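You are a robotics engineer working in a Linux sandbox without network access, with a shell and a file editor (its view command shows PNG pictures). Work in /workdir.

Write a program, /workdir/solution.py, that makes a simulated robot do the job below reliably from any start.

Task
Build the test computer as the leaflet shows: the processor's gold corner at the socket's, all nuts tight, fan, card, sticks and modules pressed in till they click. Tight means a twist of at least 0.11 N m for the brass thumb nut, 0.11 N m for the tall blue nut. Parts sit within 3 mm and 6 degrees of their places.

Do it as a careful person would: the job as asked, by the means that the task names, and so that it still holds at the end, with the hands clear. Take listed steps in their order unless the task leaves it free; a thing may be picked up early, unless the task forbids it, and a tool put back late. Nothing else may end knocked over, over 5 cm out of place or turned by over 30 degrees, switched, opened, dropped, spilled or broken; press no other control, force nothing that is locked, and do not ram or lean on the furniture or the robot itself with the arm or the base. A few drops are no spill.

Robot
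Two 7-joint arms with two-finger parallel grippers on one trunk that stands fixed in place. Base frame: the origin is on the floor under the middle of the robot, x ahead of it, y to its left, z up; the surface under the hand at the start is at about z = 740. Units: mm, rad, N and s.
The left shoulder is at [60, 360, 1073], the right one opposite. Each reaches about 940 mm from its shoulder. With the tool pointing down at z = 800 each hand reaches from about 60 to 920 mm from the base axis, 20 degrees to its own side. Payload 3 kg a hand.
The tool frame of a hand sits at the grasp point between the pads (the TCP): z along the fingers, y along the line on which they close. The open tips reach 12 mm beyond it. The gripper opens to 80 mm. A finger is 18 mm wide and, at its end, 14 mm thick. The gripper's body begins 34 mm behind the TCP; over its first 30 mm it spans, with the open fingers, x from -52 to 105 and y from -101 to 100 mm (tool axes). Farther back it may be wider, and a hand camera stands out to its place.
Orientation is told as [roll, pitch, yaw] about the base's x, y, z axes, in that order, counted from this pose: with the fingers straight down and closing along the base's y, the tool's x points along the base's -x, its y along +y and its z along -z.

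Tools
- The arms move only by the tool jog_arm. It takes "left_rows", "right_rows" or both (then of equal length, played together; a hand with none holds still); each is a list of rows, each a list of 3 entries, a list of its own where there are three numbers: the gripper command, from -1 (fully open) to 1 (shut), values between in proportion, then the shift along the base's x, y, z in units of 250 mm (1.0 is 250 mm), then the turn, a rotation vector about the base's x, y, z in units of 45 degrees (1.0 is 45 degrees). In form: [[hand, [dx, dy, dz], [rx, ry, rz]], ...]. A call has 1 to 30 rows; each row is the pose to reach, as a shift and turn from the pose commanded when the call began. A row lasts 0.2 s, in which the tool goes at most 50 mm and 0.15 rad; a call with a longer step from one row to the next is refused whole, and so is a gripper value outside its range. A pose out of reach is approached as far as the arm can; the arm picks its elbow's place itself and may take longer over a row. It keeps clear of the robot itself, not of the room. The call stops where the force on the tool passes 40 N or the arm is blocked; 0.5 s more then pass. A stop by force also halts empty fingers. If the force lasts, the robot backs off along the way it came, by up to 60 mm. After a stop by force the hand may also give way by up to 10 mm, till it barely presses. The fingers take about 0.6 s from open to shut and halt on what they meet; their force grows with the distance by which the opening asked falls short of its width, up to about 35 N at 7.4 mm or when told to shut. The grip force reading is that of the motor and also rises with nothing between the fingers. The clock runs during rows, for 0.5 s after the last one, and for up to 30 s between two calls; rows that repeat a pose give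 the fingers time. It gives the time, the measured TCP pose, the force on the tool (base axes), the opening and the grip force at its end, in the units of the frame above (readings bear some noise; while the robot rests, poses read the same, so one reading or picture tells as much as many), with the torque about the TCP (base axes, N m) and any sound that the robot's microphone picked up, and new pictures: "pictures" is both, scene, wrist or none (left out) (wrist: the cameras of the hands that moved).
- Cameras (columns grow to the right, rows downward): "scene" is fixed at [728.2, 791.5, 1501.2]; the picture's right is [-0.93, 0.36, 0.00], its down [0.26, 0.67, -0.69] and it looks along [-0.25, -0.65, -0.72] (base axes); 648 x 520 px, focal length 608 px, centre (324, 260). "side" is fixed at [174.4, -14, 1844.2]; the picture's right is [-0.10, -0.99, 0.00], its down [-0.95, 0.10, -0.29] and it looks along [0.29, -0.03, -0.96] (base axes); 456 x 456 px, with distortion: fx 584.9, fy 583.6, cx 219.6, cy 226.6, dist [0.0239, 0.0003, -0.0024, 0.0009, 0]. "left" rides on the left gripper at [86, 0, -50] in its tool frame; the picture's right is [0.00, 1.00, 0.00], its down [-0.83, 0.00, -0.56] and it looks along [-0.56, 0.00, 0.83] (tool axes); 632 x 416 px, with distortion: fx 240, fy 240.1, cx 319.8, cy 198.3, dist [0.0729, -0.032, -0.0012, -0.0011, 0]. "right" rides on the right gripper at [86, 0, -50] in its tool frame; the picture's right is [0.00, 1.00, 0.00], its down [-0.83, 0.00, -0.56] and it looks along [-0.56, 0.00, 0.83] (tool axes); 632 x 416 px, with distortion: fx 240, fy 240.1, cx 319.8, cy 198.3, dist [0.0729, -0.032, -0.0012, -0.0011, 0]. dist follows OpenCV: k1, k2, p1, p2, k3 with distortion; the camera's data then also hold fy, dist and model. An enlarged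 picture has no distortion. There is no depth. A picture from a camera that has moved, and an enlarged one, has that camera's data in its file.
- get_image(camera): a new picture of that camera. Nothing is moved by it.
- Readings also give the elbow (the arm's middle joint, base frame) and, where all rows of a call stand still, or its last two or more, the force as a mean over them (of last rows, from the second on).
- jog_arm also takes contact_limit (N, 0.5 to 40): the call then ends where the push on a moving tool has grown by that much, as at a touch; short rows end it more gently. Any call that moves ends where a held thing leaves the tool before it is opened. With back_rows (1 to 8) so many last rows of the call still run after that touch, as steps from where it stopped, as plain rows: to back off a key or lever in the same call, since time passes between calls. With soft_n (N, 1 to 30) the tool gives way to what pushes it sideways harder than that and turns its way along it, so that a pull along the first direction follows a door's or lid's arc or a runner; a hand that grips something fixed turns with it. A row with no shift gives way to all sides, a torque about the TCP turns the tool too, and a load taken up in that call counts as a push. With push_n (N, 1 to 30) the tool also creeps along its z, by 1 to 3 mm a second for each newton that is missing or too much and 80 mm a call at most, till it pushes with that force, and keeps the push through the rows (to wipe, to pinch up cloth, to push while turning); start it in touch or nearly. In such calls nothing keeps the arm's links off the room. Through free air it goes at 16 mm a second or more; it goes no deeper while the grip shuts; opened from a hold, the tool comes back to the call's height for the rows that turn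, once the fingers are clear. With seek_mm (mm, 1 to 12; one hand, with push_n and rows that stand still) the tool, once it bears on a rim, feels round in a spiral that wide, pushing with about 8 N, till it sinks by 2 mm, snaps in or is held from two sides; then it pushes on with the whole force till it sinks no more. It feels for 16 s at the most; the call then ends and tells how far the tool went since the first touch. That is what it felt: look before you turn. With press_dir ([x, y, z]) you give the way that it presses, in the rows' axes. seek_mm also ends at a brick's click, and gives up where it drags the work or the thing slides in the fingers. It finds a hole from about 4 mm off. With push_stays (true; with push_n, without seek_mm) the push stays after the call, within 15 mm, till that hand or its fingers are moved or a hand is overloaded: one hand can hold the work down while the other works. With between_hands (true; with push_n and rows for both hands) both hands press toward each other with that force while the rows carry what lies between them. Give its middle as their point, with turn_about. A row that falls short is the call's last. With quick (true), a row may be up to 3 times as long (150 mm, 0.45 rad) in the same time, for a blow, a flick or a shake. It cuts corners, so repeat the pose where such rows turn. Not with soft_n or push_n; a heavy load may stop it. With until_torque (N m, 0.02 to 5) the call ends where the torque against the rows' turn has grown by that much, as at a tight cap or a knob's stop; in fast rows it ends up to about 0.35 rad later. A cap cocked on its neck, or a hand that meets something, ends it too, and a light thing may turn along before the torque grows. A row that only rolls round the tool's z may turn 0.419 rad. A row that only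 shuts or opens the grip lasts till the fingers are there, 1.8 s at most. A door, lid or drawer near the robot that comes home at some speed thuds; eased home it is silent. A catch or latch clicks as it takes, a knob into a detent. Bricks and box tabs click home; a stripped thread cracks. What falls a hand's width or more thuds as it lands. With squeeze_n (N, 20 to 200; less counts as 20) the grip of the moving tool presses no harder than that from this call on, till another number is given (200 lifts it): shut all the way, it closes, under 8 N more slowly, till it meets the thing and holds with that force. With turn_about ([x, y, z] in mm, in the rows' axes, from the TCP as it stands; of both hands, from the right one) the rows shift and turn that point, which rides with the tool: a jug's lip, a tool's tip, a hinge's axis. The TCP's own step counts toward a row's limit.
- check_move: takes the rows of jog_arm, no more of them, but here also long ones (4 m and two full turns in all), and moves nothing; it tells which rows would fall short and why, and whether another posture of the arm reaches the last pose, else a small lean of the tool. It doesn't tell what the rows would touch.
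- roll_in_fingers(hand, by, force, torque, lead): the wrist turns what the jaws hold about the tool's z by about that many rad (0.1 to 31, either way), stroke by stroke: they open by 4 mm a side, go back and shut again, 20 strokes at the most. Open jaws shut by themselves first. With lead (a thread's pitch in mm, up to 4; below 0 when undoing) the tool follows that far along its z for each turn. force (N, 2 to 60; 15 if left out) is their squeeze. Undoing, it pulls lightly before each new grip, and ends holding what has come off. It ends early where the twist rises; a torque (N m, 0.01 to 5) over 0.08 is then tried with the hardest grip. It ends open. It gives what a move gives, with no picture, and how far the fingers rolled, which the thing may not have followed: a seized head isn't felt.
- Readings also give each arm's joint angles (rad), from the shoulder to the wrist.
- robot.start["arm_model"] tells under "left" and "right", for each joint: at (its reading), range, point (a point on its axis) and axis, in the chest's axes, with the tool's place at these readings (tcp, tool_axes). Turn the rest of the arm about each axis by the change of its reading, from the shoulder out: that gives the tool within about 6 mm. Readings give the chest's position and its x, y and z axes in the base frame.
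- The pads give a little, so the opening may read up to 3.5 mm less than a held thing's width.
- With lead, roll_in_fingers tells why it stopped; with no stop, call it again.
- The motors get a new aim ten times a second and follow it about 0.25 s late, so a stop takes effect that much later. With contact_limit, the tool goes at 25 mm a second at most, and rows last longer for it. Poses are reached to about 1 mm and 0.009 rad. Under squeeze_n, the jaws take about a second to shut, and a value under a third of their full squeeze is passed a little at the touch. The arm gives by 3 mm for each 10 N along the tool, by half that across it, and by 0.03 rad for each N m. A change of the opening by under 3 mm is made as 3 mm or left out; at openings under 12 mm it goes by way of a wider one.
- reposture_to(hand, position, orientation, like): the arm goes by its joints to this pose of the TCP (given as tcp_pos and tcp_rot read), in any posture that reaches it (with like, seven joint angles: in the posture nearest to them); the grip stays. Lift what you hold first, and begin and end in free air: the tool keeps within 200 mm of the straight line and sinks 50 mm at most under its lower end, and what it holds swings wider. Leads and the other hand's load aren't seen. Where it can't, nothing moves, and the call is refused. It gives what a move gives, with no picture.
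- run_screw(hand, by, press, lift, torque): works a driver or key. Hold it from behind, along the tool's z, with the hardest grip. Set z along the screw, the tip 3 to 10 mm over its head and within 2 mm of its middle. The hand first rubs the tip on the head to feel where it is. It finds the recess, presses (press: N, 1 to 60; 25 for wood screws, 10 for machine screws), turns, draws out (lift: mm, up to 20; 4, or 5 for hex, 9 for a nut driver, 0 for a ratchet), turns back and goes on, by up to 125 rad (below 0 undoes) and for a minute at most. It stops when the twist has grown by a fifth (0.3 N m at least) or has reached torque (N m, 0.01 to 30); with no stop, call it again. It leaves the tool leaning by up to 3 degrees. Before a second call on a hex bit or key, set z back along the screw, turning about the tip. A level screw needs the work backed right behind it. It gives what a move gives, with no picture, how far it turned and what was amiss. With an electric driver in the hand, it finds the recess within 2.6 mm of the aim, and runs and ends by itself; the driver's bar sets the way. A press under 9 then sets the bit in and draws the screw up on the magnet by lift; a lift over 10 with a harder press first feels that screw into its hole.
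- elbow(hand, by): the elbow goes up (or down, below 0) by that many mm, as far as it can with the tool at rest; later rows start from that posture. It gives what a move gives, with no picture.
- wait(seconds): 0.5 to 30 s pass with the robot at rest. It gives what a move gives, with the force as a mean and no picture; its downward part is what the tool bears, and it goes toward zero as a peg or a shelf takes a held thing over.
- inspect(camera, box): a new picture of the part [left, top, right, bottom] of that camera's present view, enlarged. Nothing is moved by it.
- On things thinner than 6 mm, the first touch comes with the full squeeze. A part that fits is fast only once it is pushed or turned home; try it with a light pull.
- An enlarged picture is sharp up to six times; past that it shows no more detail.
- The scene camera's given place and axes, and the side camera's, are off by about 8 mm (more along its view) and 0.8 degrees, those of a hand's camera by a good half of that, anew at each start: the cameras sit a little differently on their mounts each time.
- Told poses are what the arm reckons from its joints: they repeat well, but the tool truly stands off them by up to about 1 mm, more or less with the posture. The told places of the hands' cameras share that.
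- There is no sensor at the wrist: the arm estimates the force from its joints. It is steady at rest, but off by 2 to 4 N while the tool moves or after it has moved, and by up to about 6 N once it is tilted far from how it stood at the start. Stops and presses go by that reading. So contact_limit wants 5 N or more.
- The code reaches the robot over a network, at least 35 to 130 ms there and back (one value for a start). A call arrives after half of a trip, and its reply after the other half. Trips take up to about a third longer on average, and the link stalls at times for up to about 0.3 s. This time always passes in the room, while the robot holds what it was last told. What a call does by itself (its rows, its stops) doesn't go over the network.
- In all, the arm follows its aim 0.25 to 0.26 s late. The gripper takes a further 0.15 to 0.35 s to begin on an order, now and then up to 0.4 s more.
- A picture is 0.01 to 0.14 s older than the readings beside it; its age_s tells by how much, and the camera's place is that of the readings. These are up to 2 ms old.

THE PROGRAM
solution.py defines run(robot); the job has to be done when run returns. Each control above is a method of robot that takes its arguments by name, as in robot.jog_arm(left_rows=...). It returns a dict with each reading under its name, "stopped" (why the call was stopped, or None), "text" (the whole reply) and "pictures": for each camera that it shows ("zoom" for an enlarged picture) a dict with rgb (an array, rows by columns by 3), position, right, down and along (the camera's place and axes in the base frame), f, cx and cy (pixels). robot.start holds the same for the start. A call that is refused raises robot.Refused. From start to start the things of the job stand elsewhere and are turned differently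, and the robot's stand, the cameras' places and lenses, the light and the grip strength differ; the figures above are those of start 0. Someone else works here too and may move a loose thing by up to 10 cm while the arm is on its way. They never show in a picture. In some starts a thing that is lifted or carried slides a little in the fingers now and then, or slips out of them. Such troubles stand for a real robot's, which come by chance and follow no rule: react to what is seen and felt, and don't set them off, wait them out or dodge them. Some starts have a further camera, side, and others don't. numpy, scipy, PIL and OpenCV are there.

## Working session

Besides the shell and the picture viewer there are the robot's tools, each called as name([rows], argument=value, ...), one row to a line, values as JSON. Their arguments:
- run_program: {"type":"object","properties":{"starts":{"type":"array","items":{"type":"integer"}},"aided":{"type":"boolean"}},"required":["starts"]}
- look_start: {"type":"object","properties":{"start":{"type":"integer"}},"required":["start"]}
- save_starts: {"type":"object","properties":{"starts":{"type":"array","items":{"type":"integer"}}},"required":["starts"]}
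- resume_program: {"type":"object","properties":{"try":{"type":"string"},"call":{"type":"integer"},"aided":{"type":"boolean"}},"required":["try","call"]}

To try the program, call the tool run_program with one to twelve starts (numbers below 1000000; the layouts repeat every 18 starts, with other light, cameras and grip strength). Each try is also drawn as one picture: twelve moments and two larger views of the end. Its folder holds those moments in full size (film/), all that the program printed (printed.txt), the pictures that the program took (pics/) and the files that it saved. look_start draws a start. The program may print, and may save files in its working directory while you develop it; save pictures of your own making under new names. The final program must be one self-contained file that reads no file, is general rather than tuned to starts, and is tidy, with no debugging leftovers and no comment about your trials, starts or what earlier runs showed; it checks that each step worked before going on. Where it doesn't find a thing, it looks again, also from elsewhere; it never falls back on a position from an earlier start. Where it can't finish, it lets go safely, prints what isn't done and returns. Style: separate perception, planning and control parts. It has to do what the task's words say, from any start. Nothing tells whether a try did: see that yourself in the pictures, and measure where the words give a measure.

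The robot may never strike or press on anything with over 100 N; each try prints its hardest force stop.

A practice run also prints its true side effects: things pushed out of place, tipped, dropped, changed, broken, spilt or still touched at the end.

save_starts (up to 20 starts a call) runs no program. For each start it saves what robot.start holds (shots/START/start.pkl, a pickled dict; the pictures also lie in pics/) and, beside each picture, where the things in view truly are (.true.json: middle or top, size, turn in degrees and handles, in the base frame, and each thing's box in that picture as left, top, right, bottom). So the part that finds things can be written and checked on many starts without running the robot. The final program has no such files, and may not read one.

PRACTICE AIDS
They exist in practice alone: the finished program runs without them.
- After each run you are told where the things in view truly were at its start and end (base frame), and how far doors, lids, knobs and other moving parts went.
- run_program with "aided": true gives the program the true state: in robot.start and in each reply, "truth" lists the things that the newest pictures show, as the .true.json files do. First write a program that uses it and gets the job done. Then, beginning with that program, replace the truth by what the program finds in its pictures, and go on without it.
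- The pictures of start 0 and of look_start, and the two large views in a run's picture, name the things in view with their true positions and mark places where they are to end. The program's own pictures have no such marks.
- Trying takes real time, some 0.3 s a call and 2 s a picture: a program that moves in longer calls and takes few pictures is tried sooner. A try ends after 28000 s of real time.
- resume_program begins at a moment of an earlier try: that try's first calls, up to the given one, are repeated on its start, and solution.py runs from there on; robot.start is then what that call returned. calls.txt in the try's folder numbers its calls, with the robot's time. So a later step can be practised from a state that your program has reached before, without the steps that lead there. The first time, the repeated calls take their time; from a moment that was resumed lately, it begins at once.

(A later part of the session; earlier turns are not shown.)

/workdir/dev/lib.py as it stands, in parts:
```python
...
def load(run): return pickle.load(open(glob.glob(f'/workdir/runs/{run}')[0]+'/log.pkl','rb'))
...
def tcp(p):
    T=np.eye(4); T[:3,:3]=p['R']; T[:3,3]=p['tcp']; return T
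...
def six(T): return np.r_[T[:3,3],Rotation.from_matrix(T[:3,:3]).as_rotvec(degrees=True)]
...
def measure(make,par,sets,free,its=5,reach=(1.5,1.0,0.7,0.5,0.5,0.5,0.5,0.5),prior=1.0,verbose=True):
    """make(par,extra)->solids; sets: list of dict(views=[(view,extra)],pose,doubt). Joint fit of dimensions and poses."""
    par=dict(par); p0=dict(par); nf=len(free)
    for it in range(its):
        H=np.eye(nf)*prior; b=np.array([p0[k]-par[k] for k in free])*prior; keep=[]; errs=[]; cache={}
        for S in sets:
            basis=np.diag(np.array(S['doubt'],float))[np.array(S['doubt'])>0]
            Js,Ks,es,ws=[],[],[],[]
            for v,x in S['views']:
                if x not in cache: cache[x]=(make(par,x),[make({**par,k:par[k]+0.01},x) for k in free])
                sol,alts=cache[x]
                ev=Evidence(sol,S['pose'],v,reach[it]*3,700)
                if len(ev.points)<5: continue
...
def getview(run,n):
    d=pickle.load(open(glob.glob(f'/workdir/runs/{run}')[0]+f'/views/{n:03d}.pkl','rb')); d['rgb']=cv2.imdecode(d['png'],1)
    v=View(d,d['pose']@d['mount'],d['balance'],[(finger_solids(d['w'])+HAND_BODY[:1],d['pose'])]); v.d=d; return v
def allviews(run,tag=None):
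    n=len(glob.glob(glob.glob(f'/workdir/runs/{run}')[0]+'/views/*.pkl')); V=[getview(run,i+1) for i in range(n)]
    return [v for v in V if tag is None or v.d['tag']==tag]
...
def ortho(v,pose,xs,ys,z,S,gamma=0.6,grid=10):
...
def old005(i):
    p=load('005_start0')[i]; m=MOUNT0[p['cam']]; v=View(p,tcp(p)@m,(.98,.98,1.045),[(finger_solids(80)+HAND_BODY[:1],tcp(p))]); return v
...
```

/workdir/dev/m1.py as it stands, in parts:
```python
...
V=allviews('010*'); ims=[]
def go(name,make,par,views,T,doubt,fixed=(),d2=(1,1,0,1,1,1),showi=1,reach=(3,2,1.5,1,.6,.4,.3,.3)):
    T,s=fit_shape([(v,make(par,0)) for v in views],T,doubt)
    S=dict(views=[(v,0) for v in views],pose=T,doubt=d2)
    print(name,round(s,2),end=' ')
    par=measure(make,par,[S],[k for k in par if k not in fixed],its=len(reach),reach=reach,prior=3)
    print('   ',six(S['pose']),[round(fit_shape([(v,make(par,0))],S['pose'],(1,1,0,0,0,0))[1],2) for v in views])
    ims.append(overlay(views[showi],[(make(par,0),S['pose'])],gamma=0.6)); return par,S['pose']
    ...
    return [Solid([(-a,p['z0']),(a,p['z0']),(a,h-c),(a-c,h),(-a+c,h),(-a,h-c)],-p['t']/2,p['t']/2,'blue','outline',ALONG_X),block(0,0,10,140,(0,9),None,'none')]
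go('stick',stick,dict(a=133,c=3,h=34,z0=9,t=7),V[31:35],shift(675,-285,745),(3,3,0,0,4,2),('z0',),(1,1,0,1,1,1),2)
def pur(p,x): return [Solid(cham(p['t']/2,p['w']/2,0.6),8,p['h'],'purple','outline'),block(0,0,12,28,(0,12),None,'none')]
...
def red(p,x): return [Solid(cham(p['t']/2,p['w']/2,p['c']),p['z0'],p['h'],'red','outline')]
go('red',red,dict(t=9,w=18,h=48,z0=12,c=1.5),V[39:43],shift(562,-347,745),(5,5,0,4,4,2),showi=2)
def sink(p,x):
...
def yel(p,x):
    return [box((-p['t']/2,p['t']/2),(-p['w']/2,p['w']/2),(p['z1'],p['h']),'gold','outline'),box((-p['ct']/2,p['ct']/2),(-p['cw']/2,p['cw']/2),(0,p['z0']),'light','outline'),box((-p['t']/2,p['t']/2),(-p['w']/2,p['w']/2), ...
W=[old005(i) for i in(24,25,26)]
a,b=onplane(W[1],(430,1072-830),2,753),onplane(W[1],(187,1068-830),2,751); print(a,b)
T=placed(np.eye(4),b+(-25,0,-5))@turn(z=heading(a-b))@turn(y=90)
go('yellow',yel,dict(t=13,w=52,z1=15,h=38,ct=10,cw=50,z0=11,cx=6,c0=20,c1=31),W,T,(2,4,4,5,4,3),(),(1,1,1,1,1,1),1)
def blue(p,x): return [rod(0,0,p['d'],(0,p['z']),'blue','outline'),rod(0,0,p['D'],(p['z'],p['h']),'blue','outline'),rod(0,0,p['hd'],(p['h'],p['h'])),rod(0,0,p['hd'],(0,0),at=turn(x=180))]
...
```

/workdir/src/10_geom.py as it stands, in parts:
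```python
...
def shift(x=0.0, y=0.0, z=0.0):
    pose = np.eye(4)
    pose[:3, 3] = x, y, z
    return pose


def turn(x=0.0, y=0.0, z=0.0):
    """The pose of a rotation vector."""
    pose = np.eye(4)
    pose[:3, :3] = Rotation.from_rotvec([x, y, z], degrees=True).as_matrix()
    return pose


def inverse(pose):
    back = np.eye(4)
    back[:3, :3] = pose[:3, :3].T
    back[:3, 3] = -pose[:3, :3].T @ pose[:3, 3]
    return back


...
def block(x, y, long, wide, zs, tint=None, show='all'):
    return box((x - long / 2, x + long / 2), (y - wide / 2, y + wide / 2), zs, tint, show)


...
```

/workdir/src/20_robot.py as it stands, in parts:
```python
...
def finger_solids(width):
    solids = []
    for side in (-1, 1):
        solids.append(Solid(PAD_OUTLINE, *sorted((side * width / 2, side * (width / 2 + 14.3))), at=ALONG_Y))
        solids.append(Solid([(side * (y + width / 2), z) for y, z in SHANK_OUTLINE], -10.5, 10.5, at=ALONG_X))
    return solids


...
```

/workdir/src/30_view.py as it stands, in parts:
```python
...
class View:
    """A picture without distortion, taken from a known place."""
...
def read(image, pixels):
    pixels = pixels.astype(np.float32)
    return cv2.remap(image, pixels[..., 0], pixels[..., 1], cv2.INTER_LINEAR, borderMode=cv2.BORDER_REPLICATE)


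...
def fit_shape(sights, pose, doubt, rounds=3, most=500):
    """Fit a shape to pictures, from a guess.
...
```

View /workdir/v/a.png

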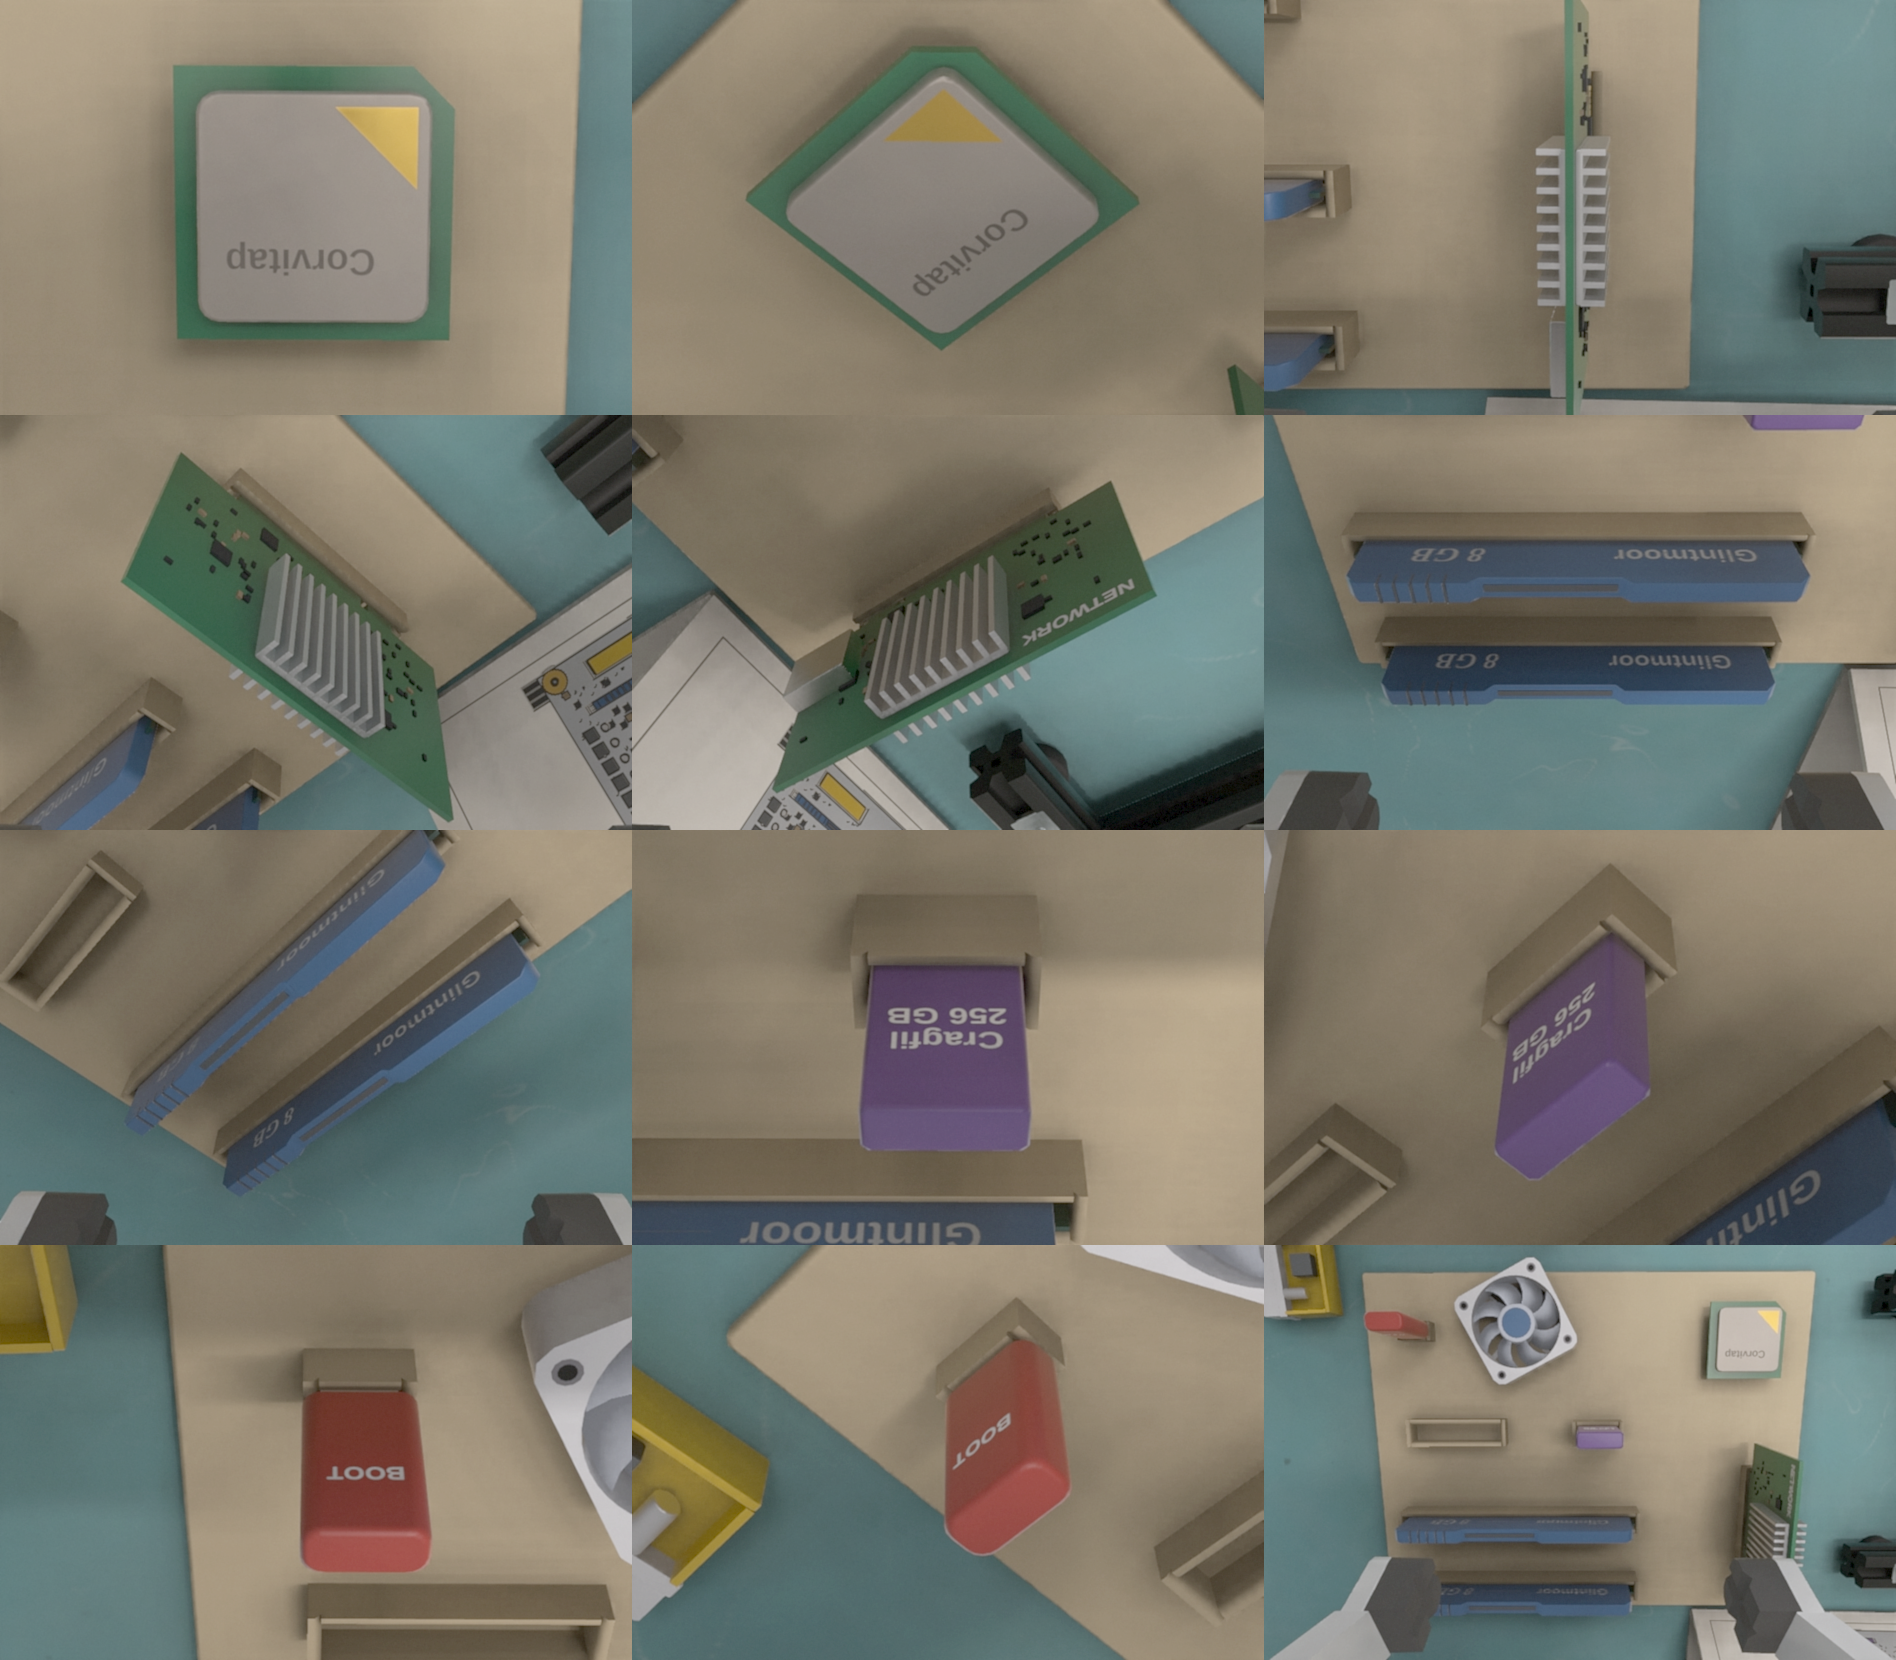

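```bash
cd /workdir; sed -i 's/b=np.array(\[p0\[k\]-par\[k\] for k in free\])\*prior/b=np.array([p0[k]-par[k] for k in free],float)*prior/' dev/lib.py; python3 - <<'E'
s=open('/workdir/dev/m1.py').read()
s=s.replace("""its=len(reach),reach=reach,prior=3)
""","""its=len(reach),reach=reach,prior=3,verbose=False)
    Z=[dict(views=[(v,0)],pose=S['pose'],doubt=(.2,.2,0,0,0,0) if abs(S['pose'][2,2])>.9 else (0,.2,.2,0,0,0)) for v in views]
    par=measure(make,par,Z,[k for k in par if k not in fixed],its=4,reach=(.6,.4,.3,.3),prior=10)
""")
open('/workdir/dev/m1.py','w').write(s)
E
python3 dev/m1.py
```

```text
cpu 0.5 rms 0.72 a=39.58 c=5.74 l=32.97 h=4.25 g=14.61 k=2.96
    [ 572.56 -160.75  753.97   -0.32    0.19   -0.21] [0.63, 0.54, 0.65, 0.77]
card 0.42 rms 0.47 x1=46.48 z0=12.20 sx0=-16.13 sx1=16.03 sy=7.00 sz0=23.25 sz1=57.84 px0=26.52 px1=45.39 py=5.65 pz0=20.70 pz1=36.02
    [ 674.83 -152.96  743.99    1.15   -0.09   -0.14] [0.57, 0.51, 0.54, 0.52]
stick 0.31 rms 0.27 a=132.96 c=3.37 h=33.48 t=6.25
    [ 677.07 -282.14  745.07    0.15   -5.04    0.01] [0.66, 0.25, 0.28, 0.29]
purple 0.37 rms 0.25 t=7.73 w=21.73 h=44.82
    [ 622.16 -240.58  744.98    0.32   -0.83    0.12] [0.65, 0.73, 0.54, 0.58]
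red 0.2 rms 0.41 t=8.76 w=17.68 h=40.28 z0=9.98 c=1.82
    [ 566.38 -340.65  744.95    0.08   -0.21   -0.9 ] [0.47, 0.85, 0.71, 0.68]
sink 0.41 rms 0.13 l=56.26 w=58.27 h=25.55 ew=18.23 el=118.32 e0=3.46 e1=7.53 hy=50.09 hd=6.11 ci=25.56 co=27.89 cl=17.55 ch=29.00
    [ 473.45 -277.67  740.      0.      0.12  -12.11] [0.82, 0.61]
fan 0.58 rms 0.24 a=50.09 c=3.48 h=14.84 r=46.78 b=15.39 q=19.99 d=4.72
    [ 563.15 -283.48  745.      0.04    0.13   27.34] [0.94, 0.72, 0.73]
[ 555.3  -385.11  753.  ] [ 557.33 -422.79  751.  ]
yellow 0.39 rms 0.18 t=12.95 w=50.65 z1=13.49 h=37.38 ct=9.66 cw=51.09 z0=9.83 cx=6.00? c0=20.00? c1=31.00?
    [ 532.4  -423.9   746.14  -70.61   68.46   71.63] [0.65, 0.63, 0.74]
blue 0.52 rms 0.75 d=13.01 z=20.07 D=18.87 h=30.85 hd=5.54
    [ 444.36  -85.58  745.74 -108.29   14.65  128.04] [0.59, 0.55, 0.72]
brass 0.4 rms 0.93 d=13.36 z=3.72 D=18.54 h=14.67 hd=5.59
    [457.35 103.99 740.     0.     0.     0.  ] [0.79, 0.55, 0.5]
spacer 0.96 Traceback (most recent call last):
  File "/workdir/dev/m1.py", line 55, in <module>
    go('spacer',sp,dict(D=14,h=14,hd=6),V[6:9]+[old005(5)],shift(519,255,740),(2,2,0,0,0,0),(),(1,1,0,0,0,0),3)
    ~~^^^^^^^^^^^^^^^^^^^^^^^^^^^^^^^^^^^^^^^^^^^^^^^^^^^^^^^^^^^^^^^^^^^^^^^^^^^^^^^^^^^^^^^^^^^^^^^^^^^^^^^^^
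  File "/workdir/dev/m1.py", line 9, in go
    par=measure(make,par,Z,[k for k in par if k not in fixed],its=4,reach=(.6,.4,.3,.3),prior=10)
  File "<string>", line 61, in measure
    return _nx.concatenate(arrs, 0, dtype=dtype, casting=casting)
           ~~~~~~~~~~~~~~~^^^^^^^^^^^^^^^^^^^^^^^^^^^^^^^^^^^^^^^
ValueError: need at least one array to concatenate
```

```bash
cd /workdir; python3 - <<'E'
s=open('/workdir/dev/m1.py').read()
s=s.replace("V[6:9]+[old005(5)],shift(519,255,740),(2,2,0,0,0,0),(),(1,1,0,0,0,0),3)","[old005(5)],shift(519,255,740),(2,2,0,0,0,0),(),(1,1,0,0,0,0),0)")
s=s.replace("dict(t=9,w=18,h=48,z0=12,c=1.5),V[39:43],shift(562,-347,745),(5,5,0,4,4,2)","dict(t=9,w=18,h=43,z0=11,c=1.8),V[39:43],shift(566.4,-340.7,745),(1,1,0,1,1,1)")
s=s.replace("V[31:35],shift(675,-285,745),(3,3,0,0,4,2)","V[31:35],shift(674.5,-285.5,745),(1,1,0,0,2,1)")
s=s.replace("'dark','outline')]\nW=[old005(i) for i in(24","'dark','outline',shift(-.01,0,0))]\nW=[old005(i) for i in(24").replace("dict(t=13,w=52,","dict(t=13,w=52.5,").replace("b+(-25,0,-5)","b+(-26,0,-5)")
open('/workdir/dev/m1.py','w').write(s)
E
python3 dev/m1.py | tail -18
```

```text
purple 0.37 rms 0.25 t=7.73 w=21.73 h=44.82
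    [ 622.16 -240.58  744.98    0.32   -0.83    0.12] [0.65, 0.73, 0.54, 0.58]
red 0.3 rms 0.46 t=8.85 w=17.69 h=40.12 z0=9.88 c=1.86
    [ 566.43 -340.64  745.      0.08   -0.36   -1.  ] [0.47, 0.86, 0.71, 0.69]
sink 0.41 rms 0.13 l=56.26 w=58.27 h=25.55 ew=18.23 el=118.32 e0=3.46 e1=7.53 hy=50.09 hd=6.11 ci=25.56 co=27.89 cl=17.55 ch=29.00
    [ 473.45 -277.67  740.      0.      0.12  -12.11] [0.82, 0.61]
fan 0.58 rms 0.24 a=50.09 c=3.48 h=14.84 r=46.78 b=15.39 q=19.99 d=4.72
    [ 563.15 -283.48  745.      0.04    0.13   27.34] [0.94, 0.72, 0.73]
[ 555.3  -385.11  753.  ] [ 557.33 -422.79  751.  ]
yellow 0.38 rms 0.19 t=12.92 w=50.79 z1=13.49 h=37.39 ct=9.65 cw=51.24 z0=9.83 cx=6.00? c0=20.00? c1=31.00?
    [ 532.34 -423.9   746.13  -70.59   68.45   71.64] [0.65, 0.63, 0.74]
blue 0.52 rms 0.75 d=13.01 z=20.07 D=18.87 h=30.85 hd=5.54
    [ 444.36  -85.58  745.74 -108.29   14.65  128.04] [0.59, 0.55, 0.72]
brass 0.4 rms 0.93 d=13.36 z=3.72 D=18.54 h=14.67 hd=5.59
    [457.35 103.99 740.     0.     0.     0.  ] [0.79, 0.55, 0.5]
spacer 0.96 rms 0.07 D=13.75 h=14.10 hd=5.77
    [518.73 256.47 740.     0.     0.     0.  ] [0.97]
tray [array([ 535.2, -367.7,  745. ]), array([ 535.5, -120.9,  745. ]), array([ 734.2, -371.3,  745. ]), array([ 732.5, -130. ,  745. ])] yholder [array([ 614.8, -346.5,  755. ]), array([ 629.1, -291. ,  755. ])]
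```

```bash
cd /workdir; python3 dev/m1.py | sed -n 5,6p
```

```text
stick 0.25 rms 0.28 a=131.27 c=5.51 h=32.78 t=6.40
    [ 675.31 -286.52  745.01    0.23   -1.64    0.03] [0.68, 0.26, 0.3, 0.3]
```

View /workdir/v/a.png

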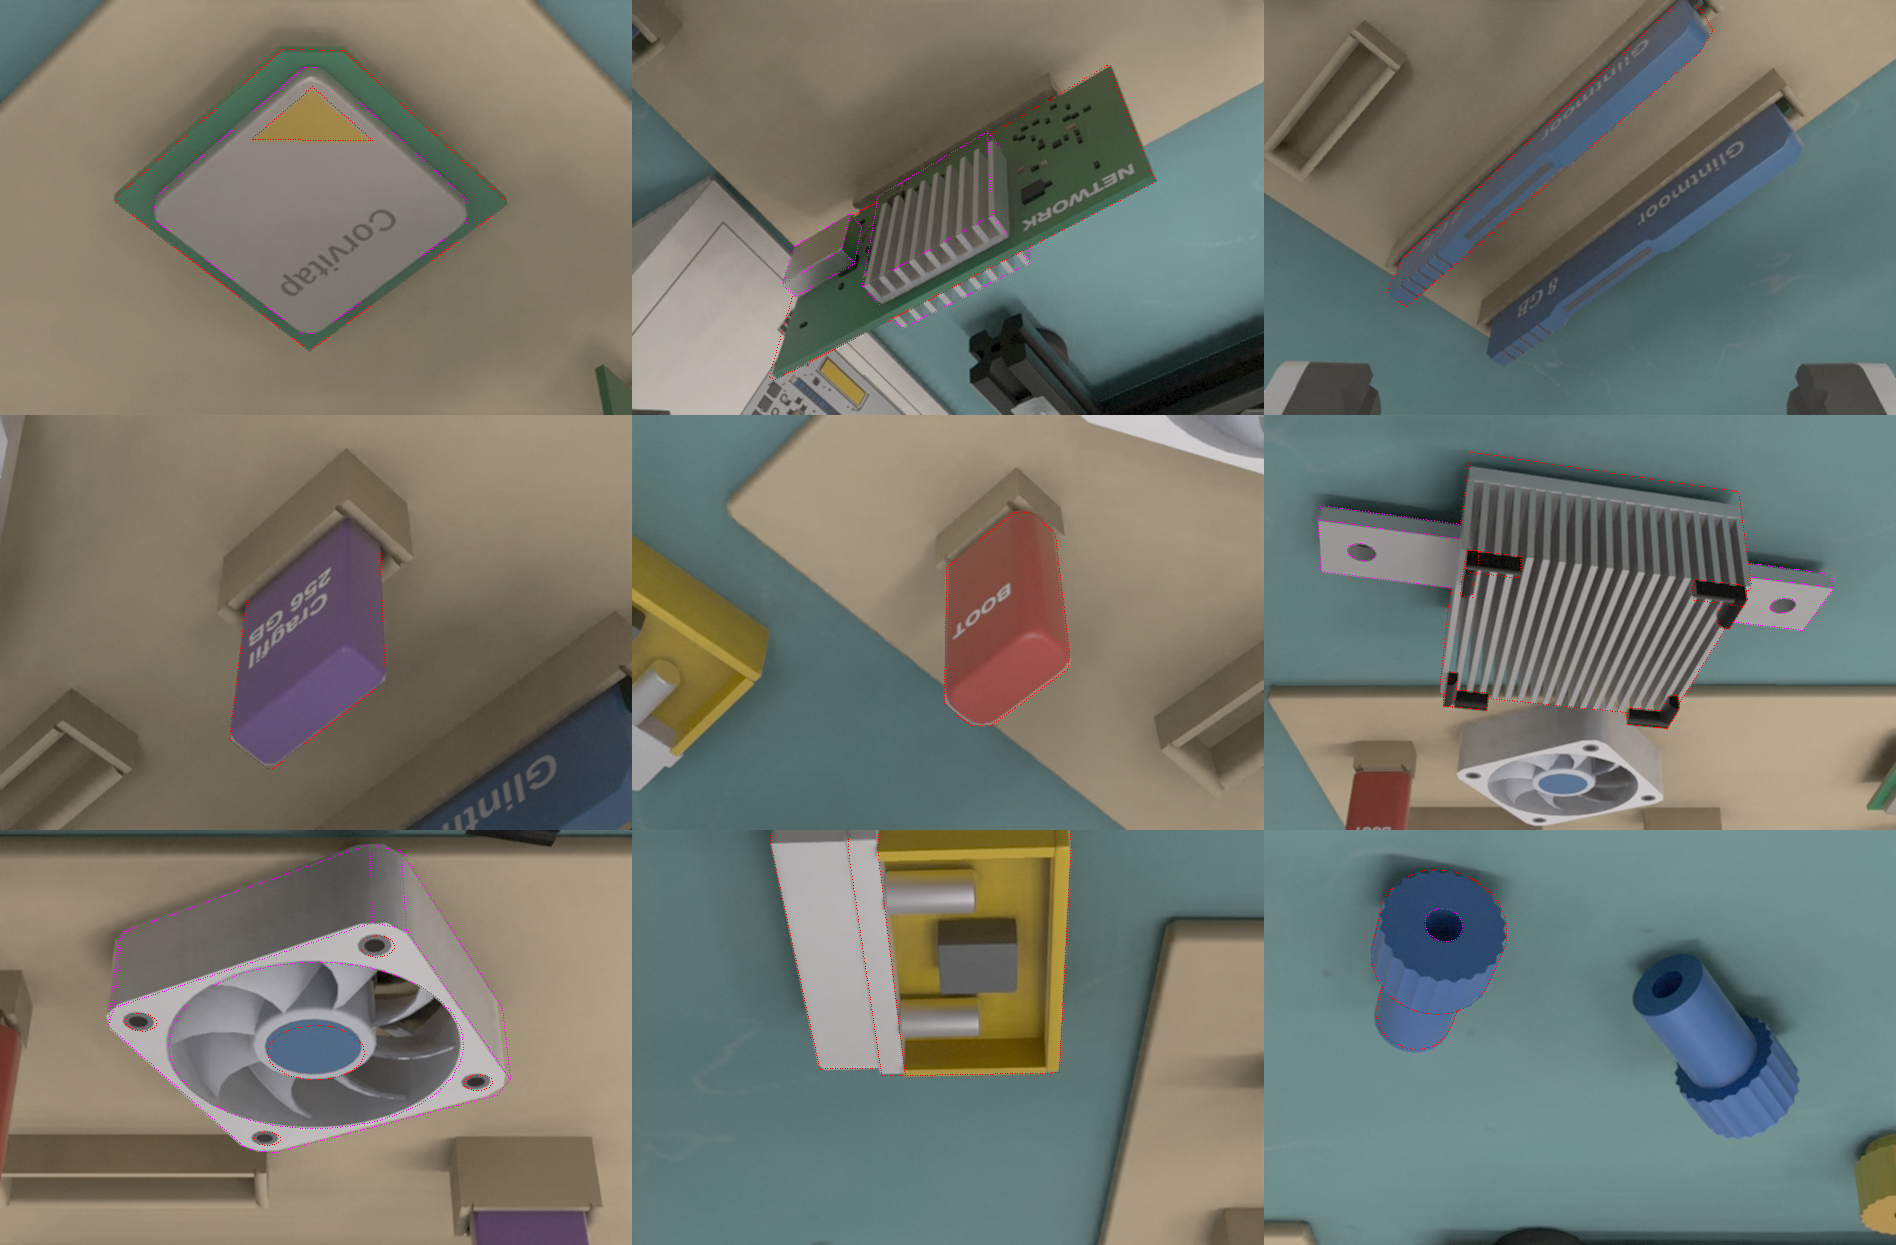

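```bash
cd /workdir; python3 - <<'E'
exec(open('/workdir/dev/lib.py').read())
V=allviews('010*')
SIDE=np.array([[0,0,-1,0],[0,1,0,0],[1,0,0,0],[0,0,0,1.]])  # ortho x = world z, ortho y = world y, ortho z = -world x
a=ortho(V[32],shift(674.5,-285.5,745)@SIDE,(-2,42),(-75,75),3.3,8,grid=5)
S2=turn(z=90)@SIDE
b=ortho(V[30],shift(674.83,-152.96,744)@turn(x=1.15)@S2,(-2,68),(-55,55),0.8,6,grid=5)
c=ortho(V[30],shift(674.83,-152.96,744)@turn(x=1.15)@S2,(-2,68),(-45,45),7,6,grid=5)
o=np.zeros((a.shape[0]+b.shape[0],1200,3),'u1'); o[:a.shape[0]]=a; o[a.shape[0]:,:660]=b; o[a.shape[0]:,660:]=c
cv2.imwrite('v/a.png',o)
T=shift(532.34,-423.9,746.13)@turn(-70.59,68.45,71.64); print(T[:3,:3])
import json
for s in range(18):
    seen={}
    for c in('scene','side','right'):
        try: 
            J=json.load(open(f'shots/{s}/pics/000_{c}.true.json'))
            for t in (J if isinstance(J,list) else list(J.values())[0]):
                if 'yellow' in t['name']: seen=t
        except Exception as e: pass
    print(s,[seen.get(k) for k in('centre','yaw','tilt','foot_top_z')],end='; ')
E
```

```text
[[-0.01 -1.   -0.04]
 [ 0.   -0.04  1.  ]
 [-1.    0.01  0.  ]]
0 [None, None, None, None]; 1 [None, None, None, None]; 2 [None, None, None, None]; 3 [None, None, None, None]; 4 [None, None, None, None]; 5 [None, None, None, None]; 6 [None, None, None, None]; 7 [None, None, None, None]; 8 [None, None, None, None]; 9 [None, None, None, None]; 10 [None, None, None, None]; 11 [None, None, None, None]; 12 [None, None, None, None]; 13 [None, None, None, None]; 14 [None, None, None, None]; 15 [None, None, None, None]; 16 [None, None, None, None]; 17 [None, None, None, None]; 
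```

View /workdir/v/a.png

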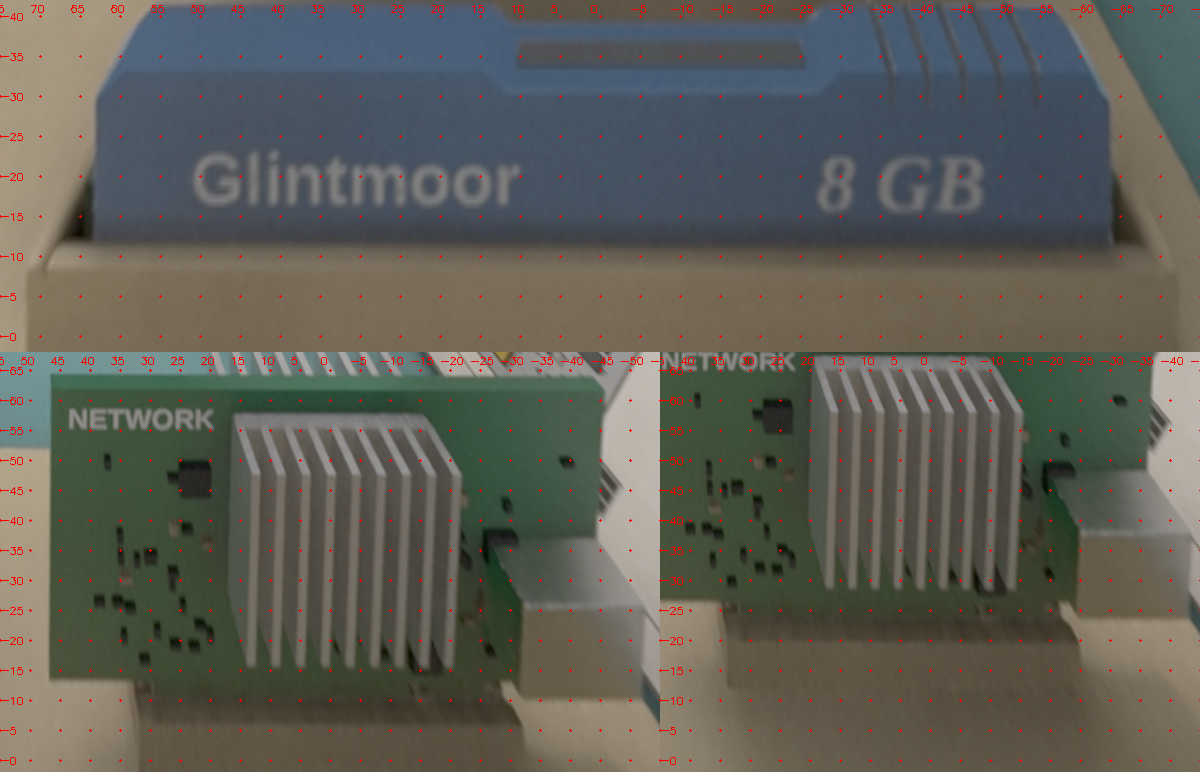

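```bash
cd /workdir; python3 - <<'E'
exec(open('/workdir/dev/lib.py').read())
M=pickle.load(open('dev/mounts.pkl','rb'))
def sv(s,k):
    p=[p for p in load(f'00[89]_start{s}') if p['tag']=='survey'][k]; m=shift(0,0,.35)@M[f'00[89]_start{s}'+p['cam']]
    return View(p,tcp(p)@m,blockers=[(finger_solids(80),tcp(p))])
def tray(p,x): return [block(0,0,p['l'],p['w'],(0,5),'tan','outline')]
v=getview('010*',48); S=dict(views=[(v,0)],pose=shift(634.5,-248,740),doubt=(2,2,0,0,0,1)); par=measure(tray,dict(l=200,w=246),[S],['l','w'],reach=(4,3,2,1,1)); print(six(S['pose']))
def rest(p,x): return [block(0,0,p['l'],p['w'],(0,p['t']),'tan','outline')]+[block(0,s*p['ry'],p['rl'],p['rw'],(p['t'],16),None,'all') for s in(-1,1)]
for s,d in((51,(50,-50)),(52,(-50,0))):
    W=[sv(s,k) for k in range(5)]
    T,sc=fit_shape([(v,tray(par,0)) for v in W[3:]],shift(634.5+d[0],-248+d[1],740),(6,6,0,0,0,1)); print(six(T),sc)
    S=dict(views=[(v,0) for v in W[:2]],pose=T@shift(0,550,0),doubt=(2,2,0,0,0,1)); p=dict(l=122,w=150,t=4,ry=62,rl=122,rw=14)
    S['pose'],sc=fit_shape([(v,rest(p,0)) for v in W[:2]],S['pose'],(10,15,0,0,0,1))
    measure(rest,p,[S],list(p),reach=(4,3,2,1,1)); print(six(inverse(T)@S['pose']),sc)
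    o=[ortho(W[4],T,(-280,340),(-340,0),0,1,grid=20),ortho(W[3],T,(-280,340),(0,340),0,1,grid=20),ortho(W[1],T,(-280,340),(340,960),0,1,grid=20)]
cv2.imwrite('v/a.png',np.hstack(o[::-1]))
E
```

```text
rms 0.13 l=198.67 w=248.43
[ 634.07 -245.31  740.      0.      0.     -0.12]
[ 684.24 -294.58  740.      0.      0.      0.02] 0.6539012572408555
rms 0.46 l=120.44? w=149.28? t=3.70? ry=60.21 rl=121.02? rw=15.19
[ -3.22 554.06   0.     0.     0.    -0.04] 0.7074160949425895
[ 583.76 -244.6   740.      0.      0.     -0.14] 0.6874322998045419
rms 0.34 l=120.19? w=149.22? t=3.08? ry=60.41 rl=120.42? rw=15.48?
[ -5.61 555.4    0.     0.     0.     0.04] 0.6834244830063085
```

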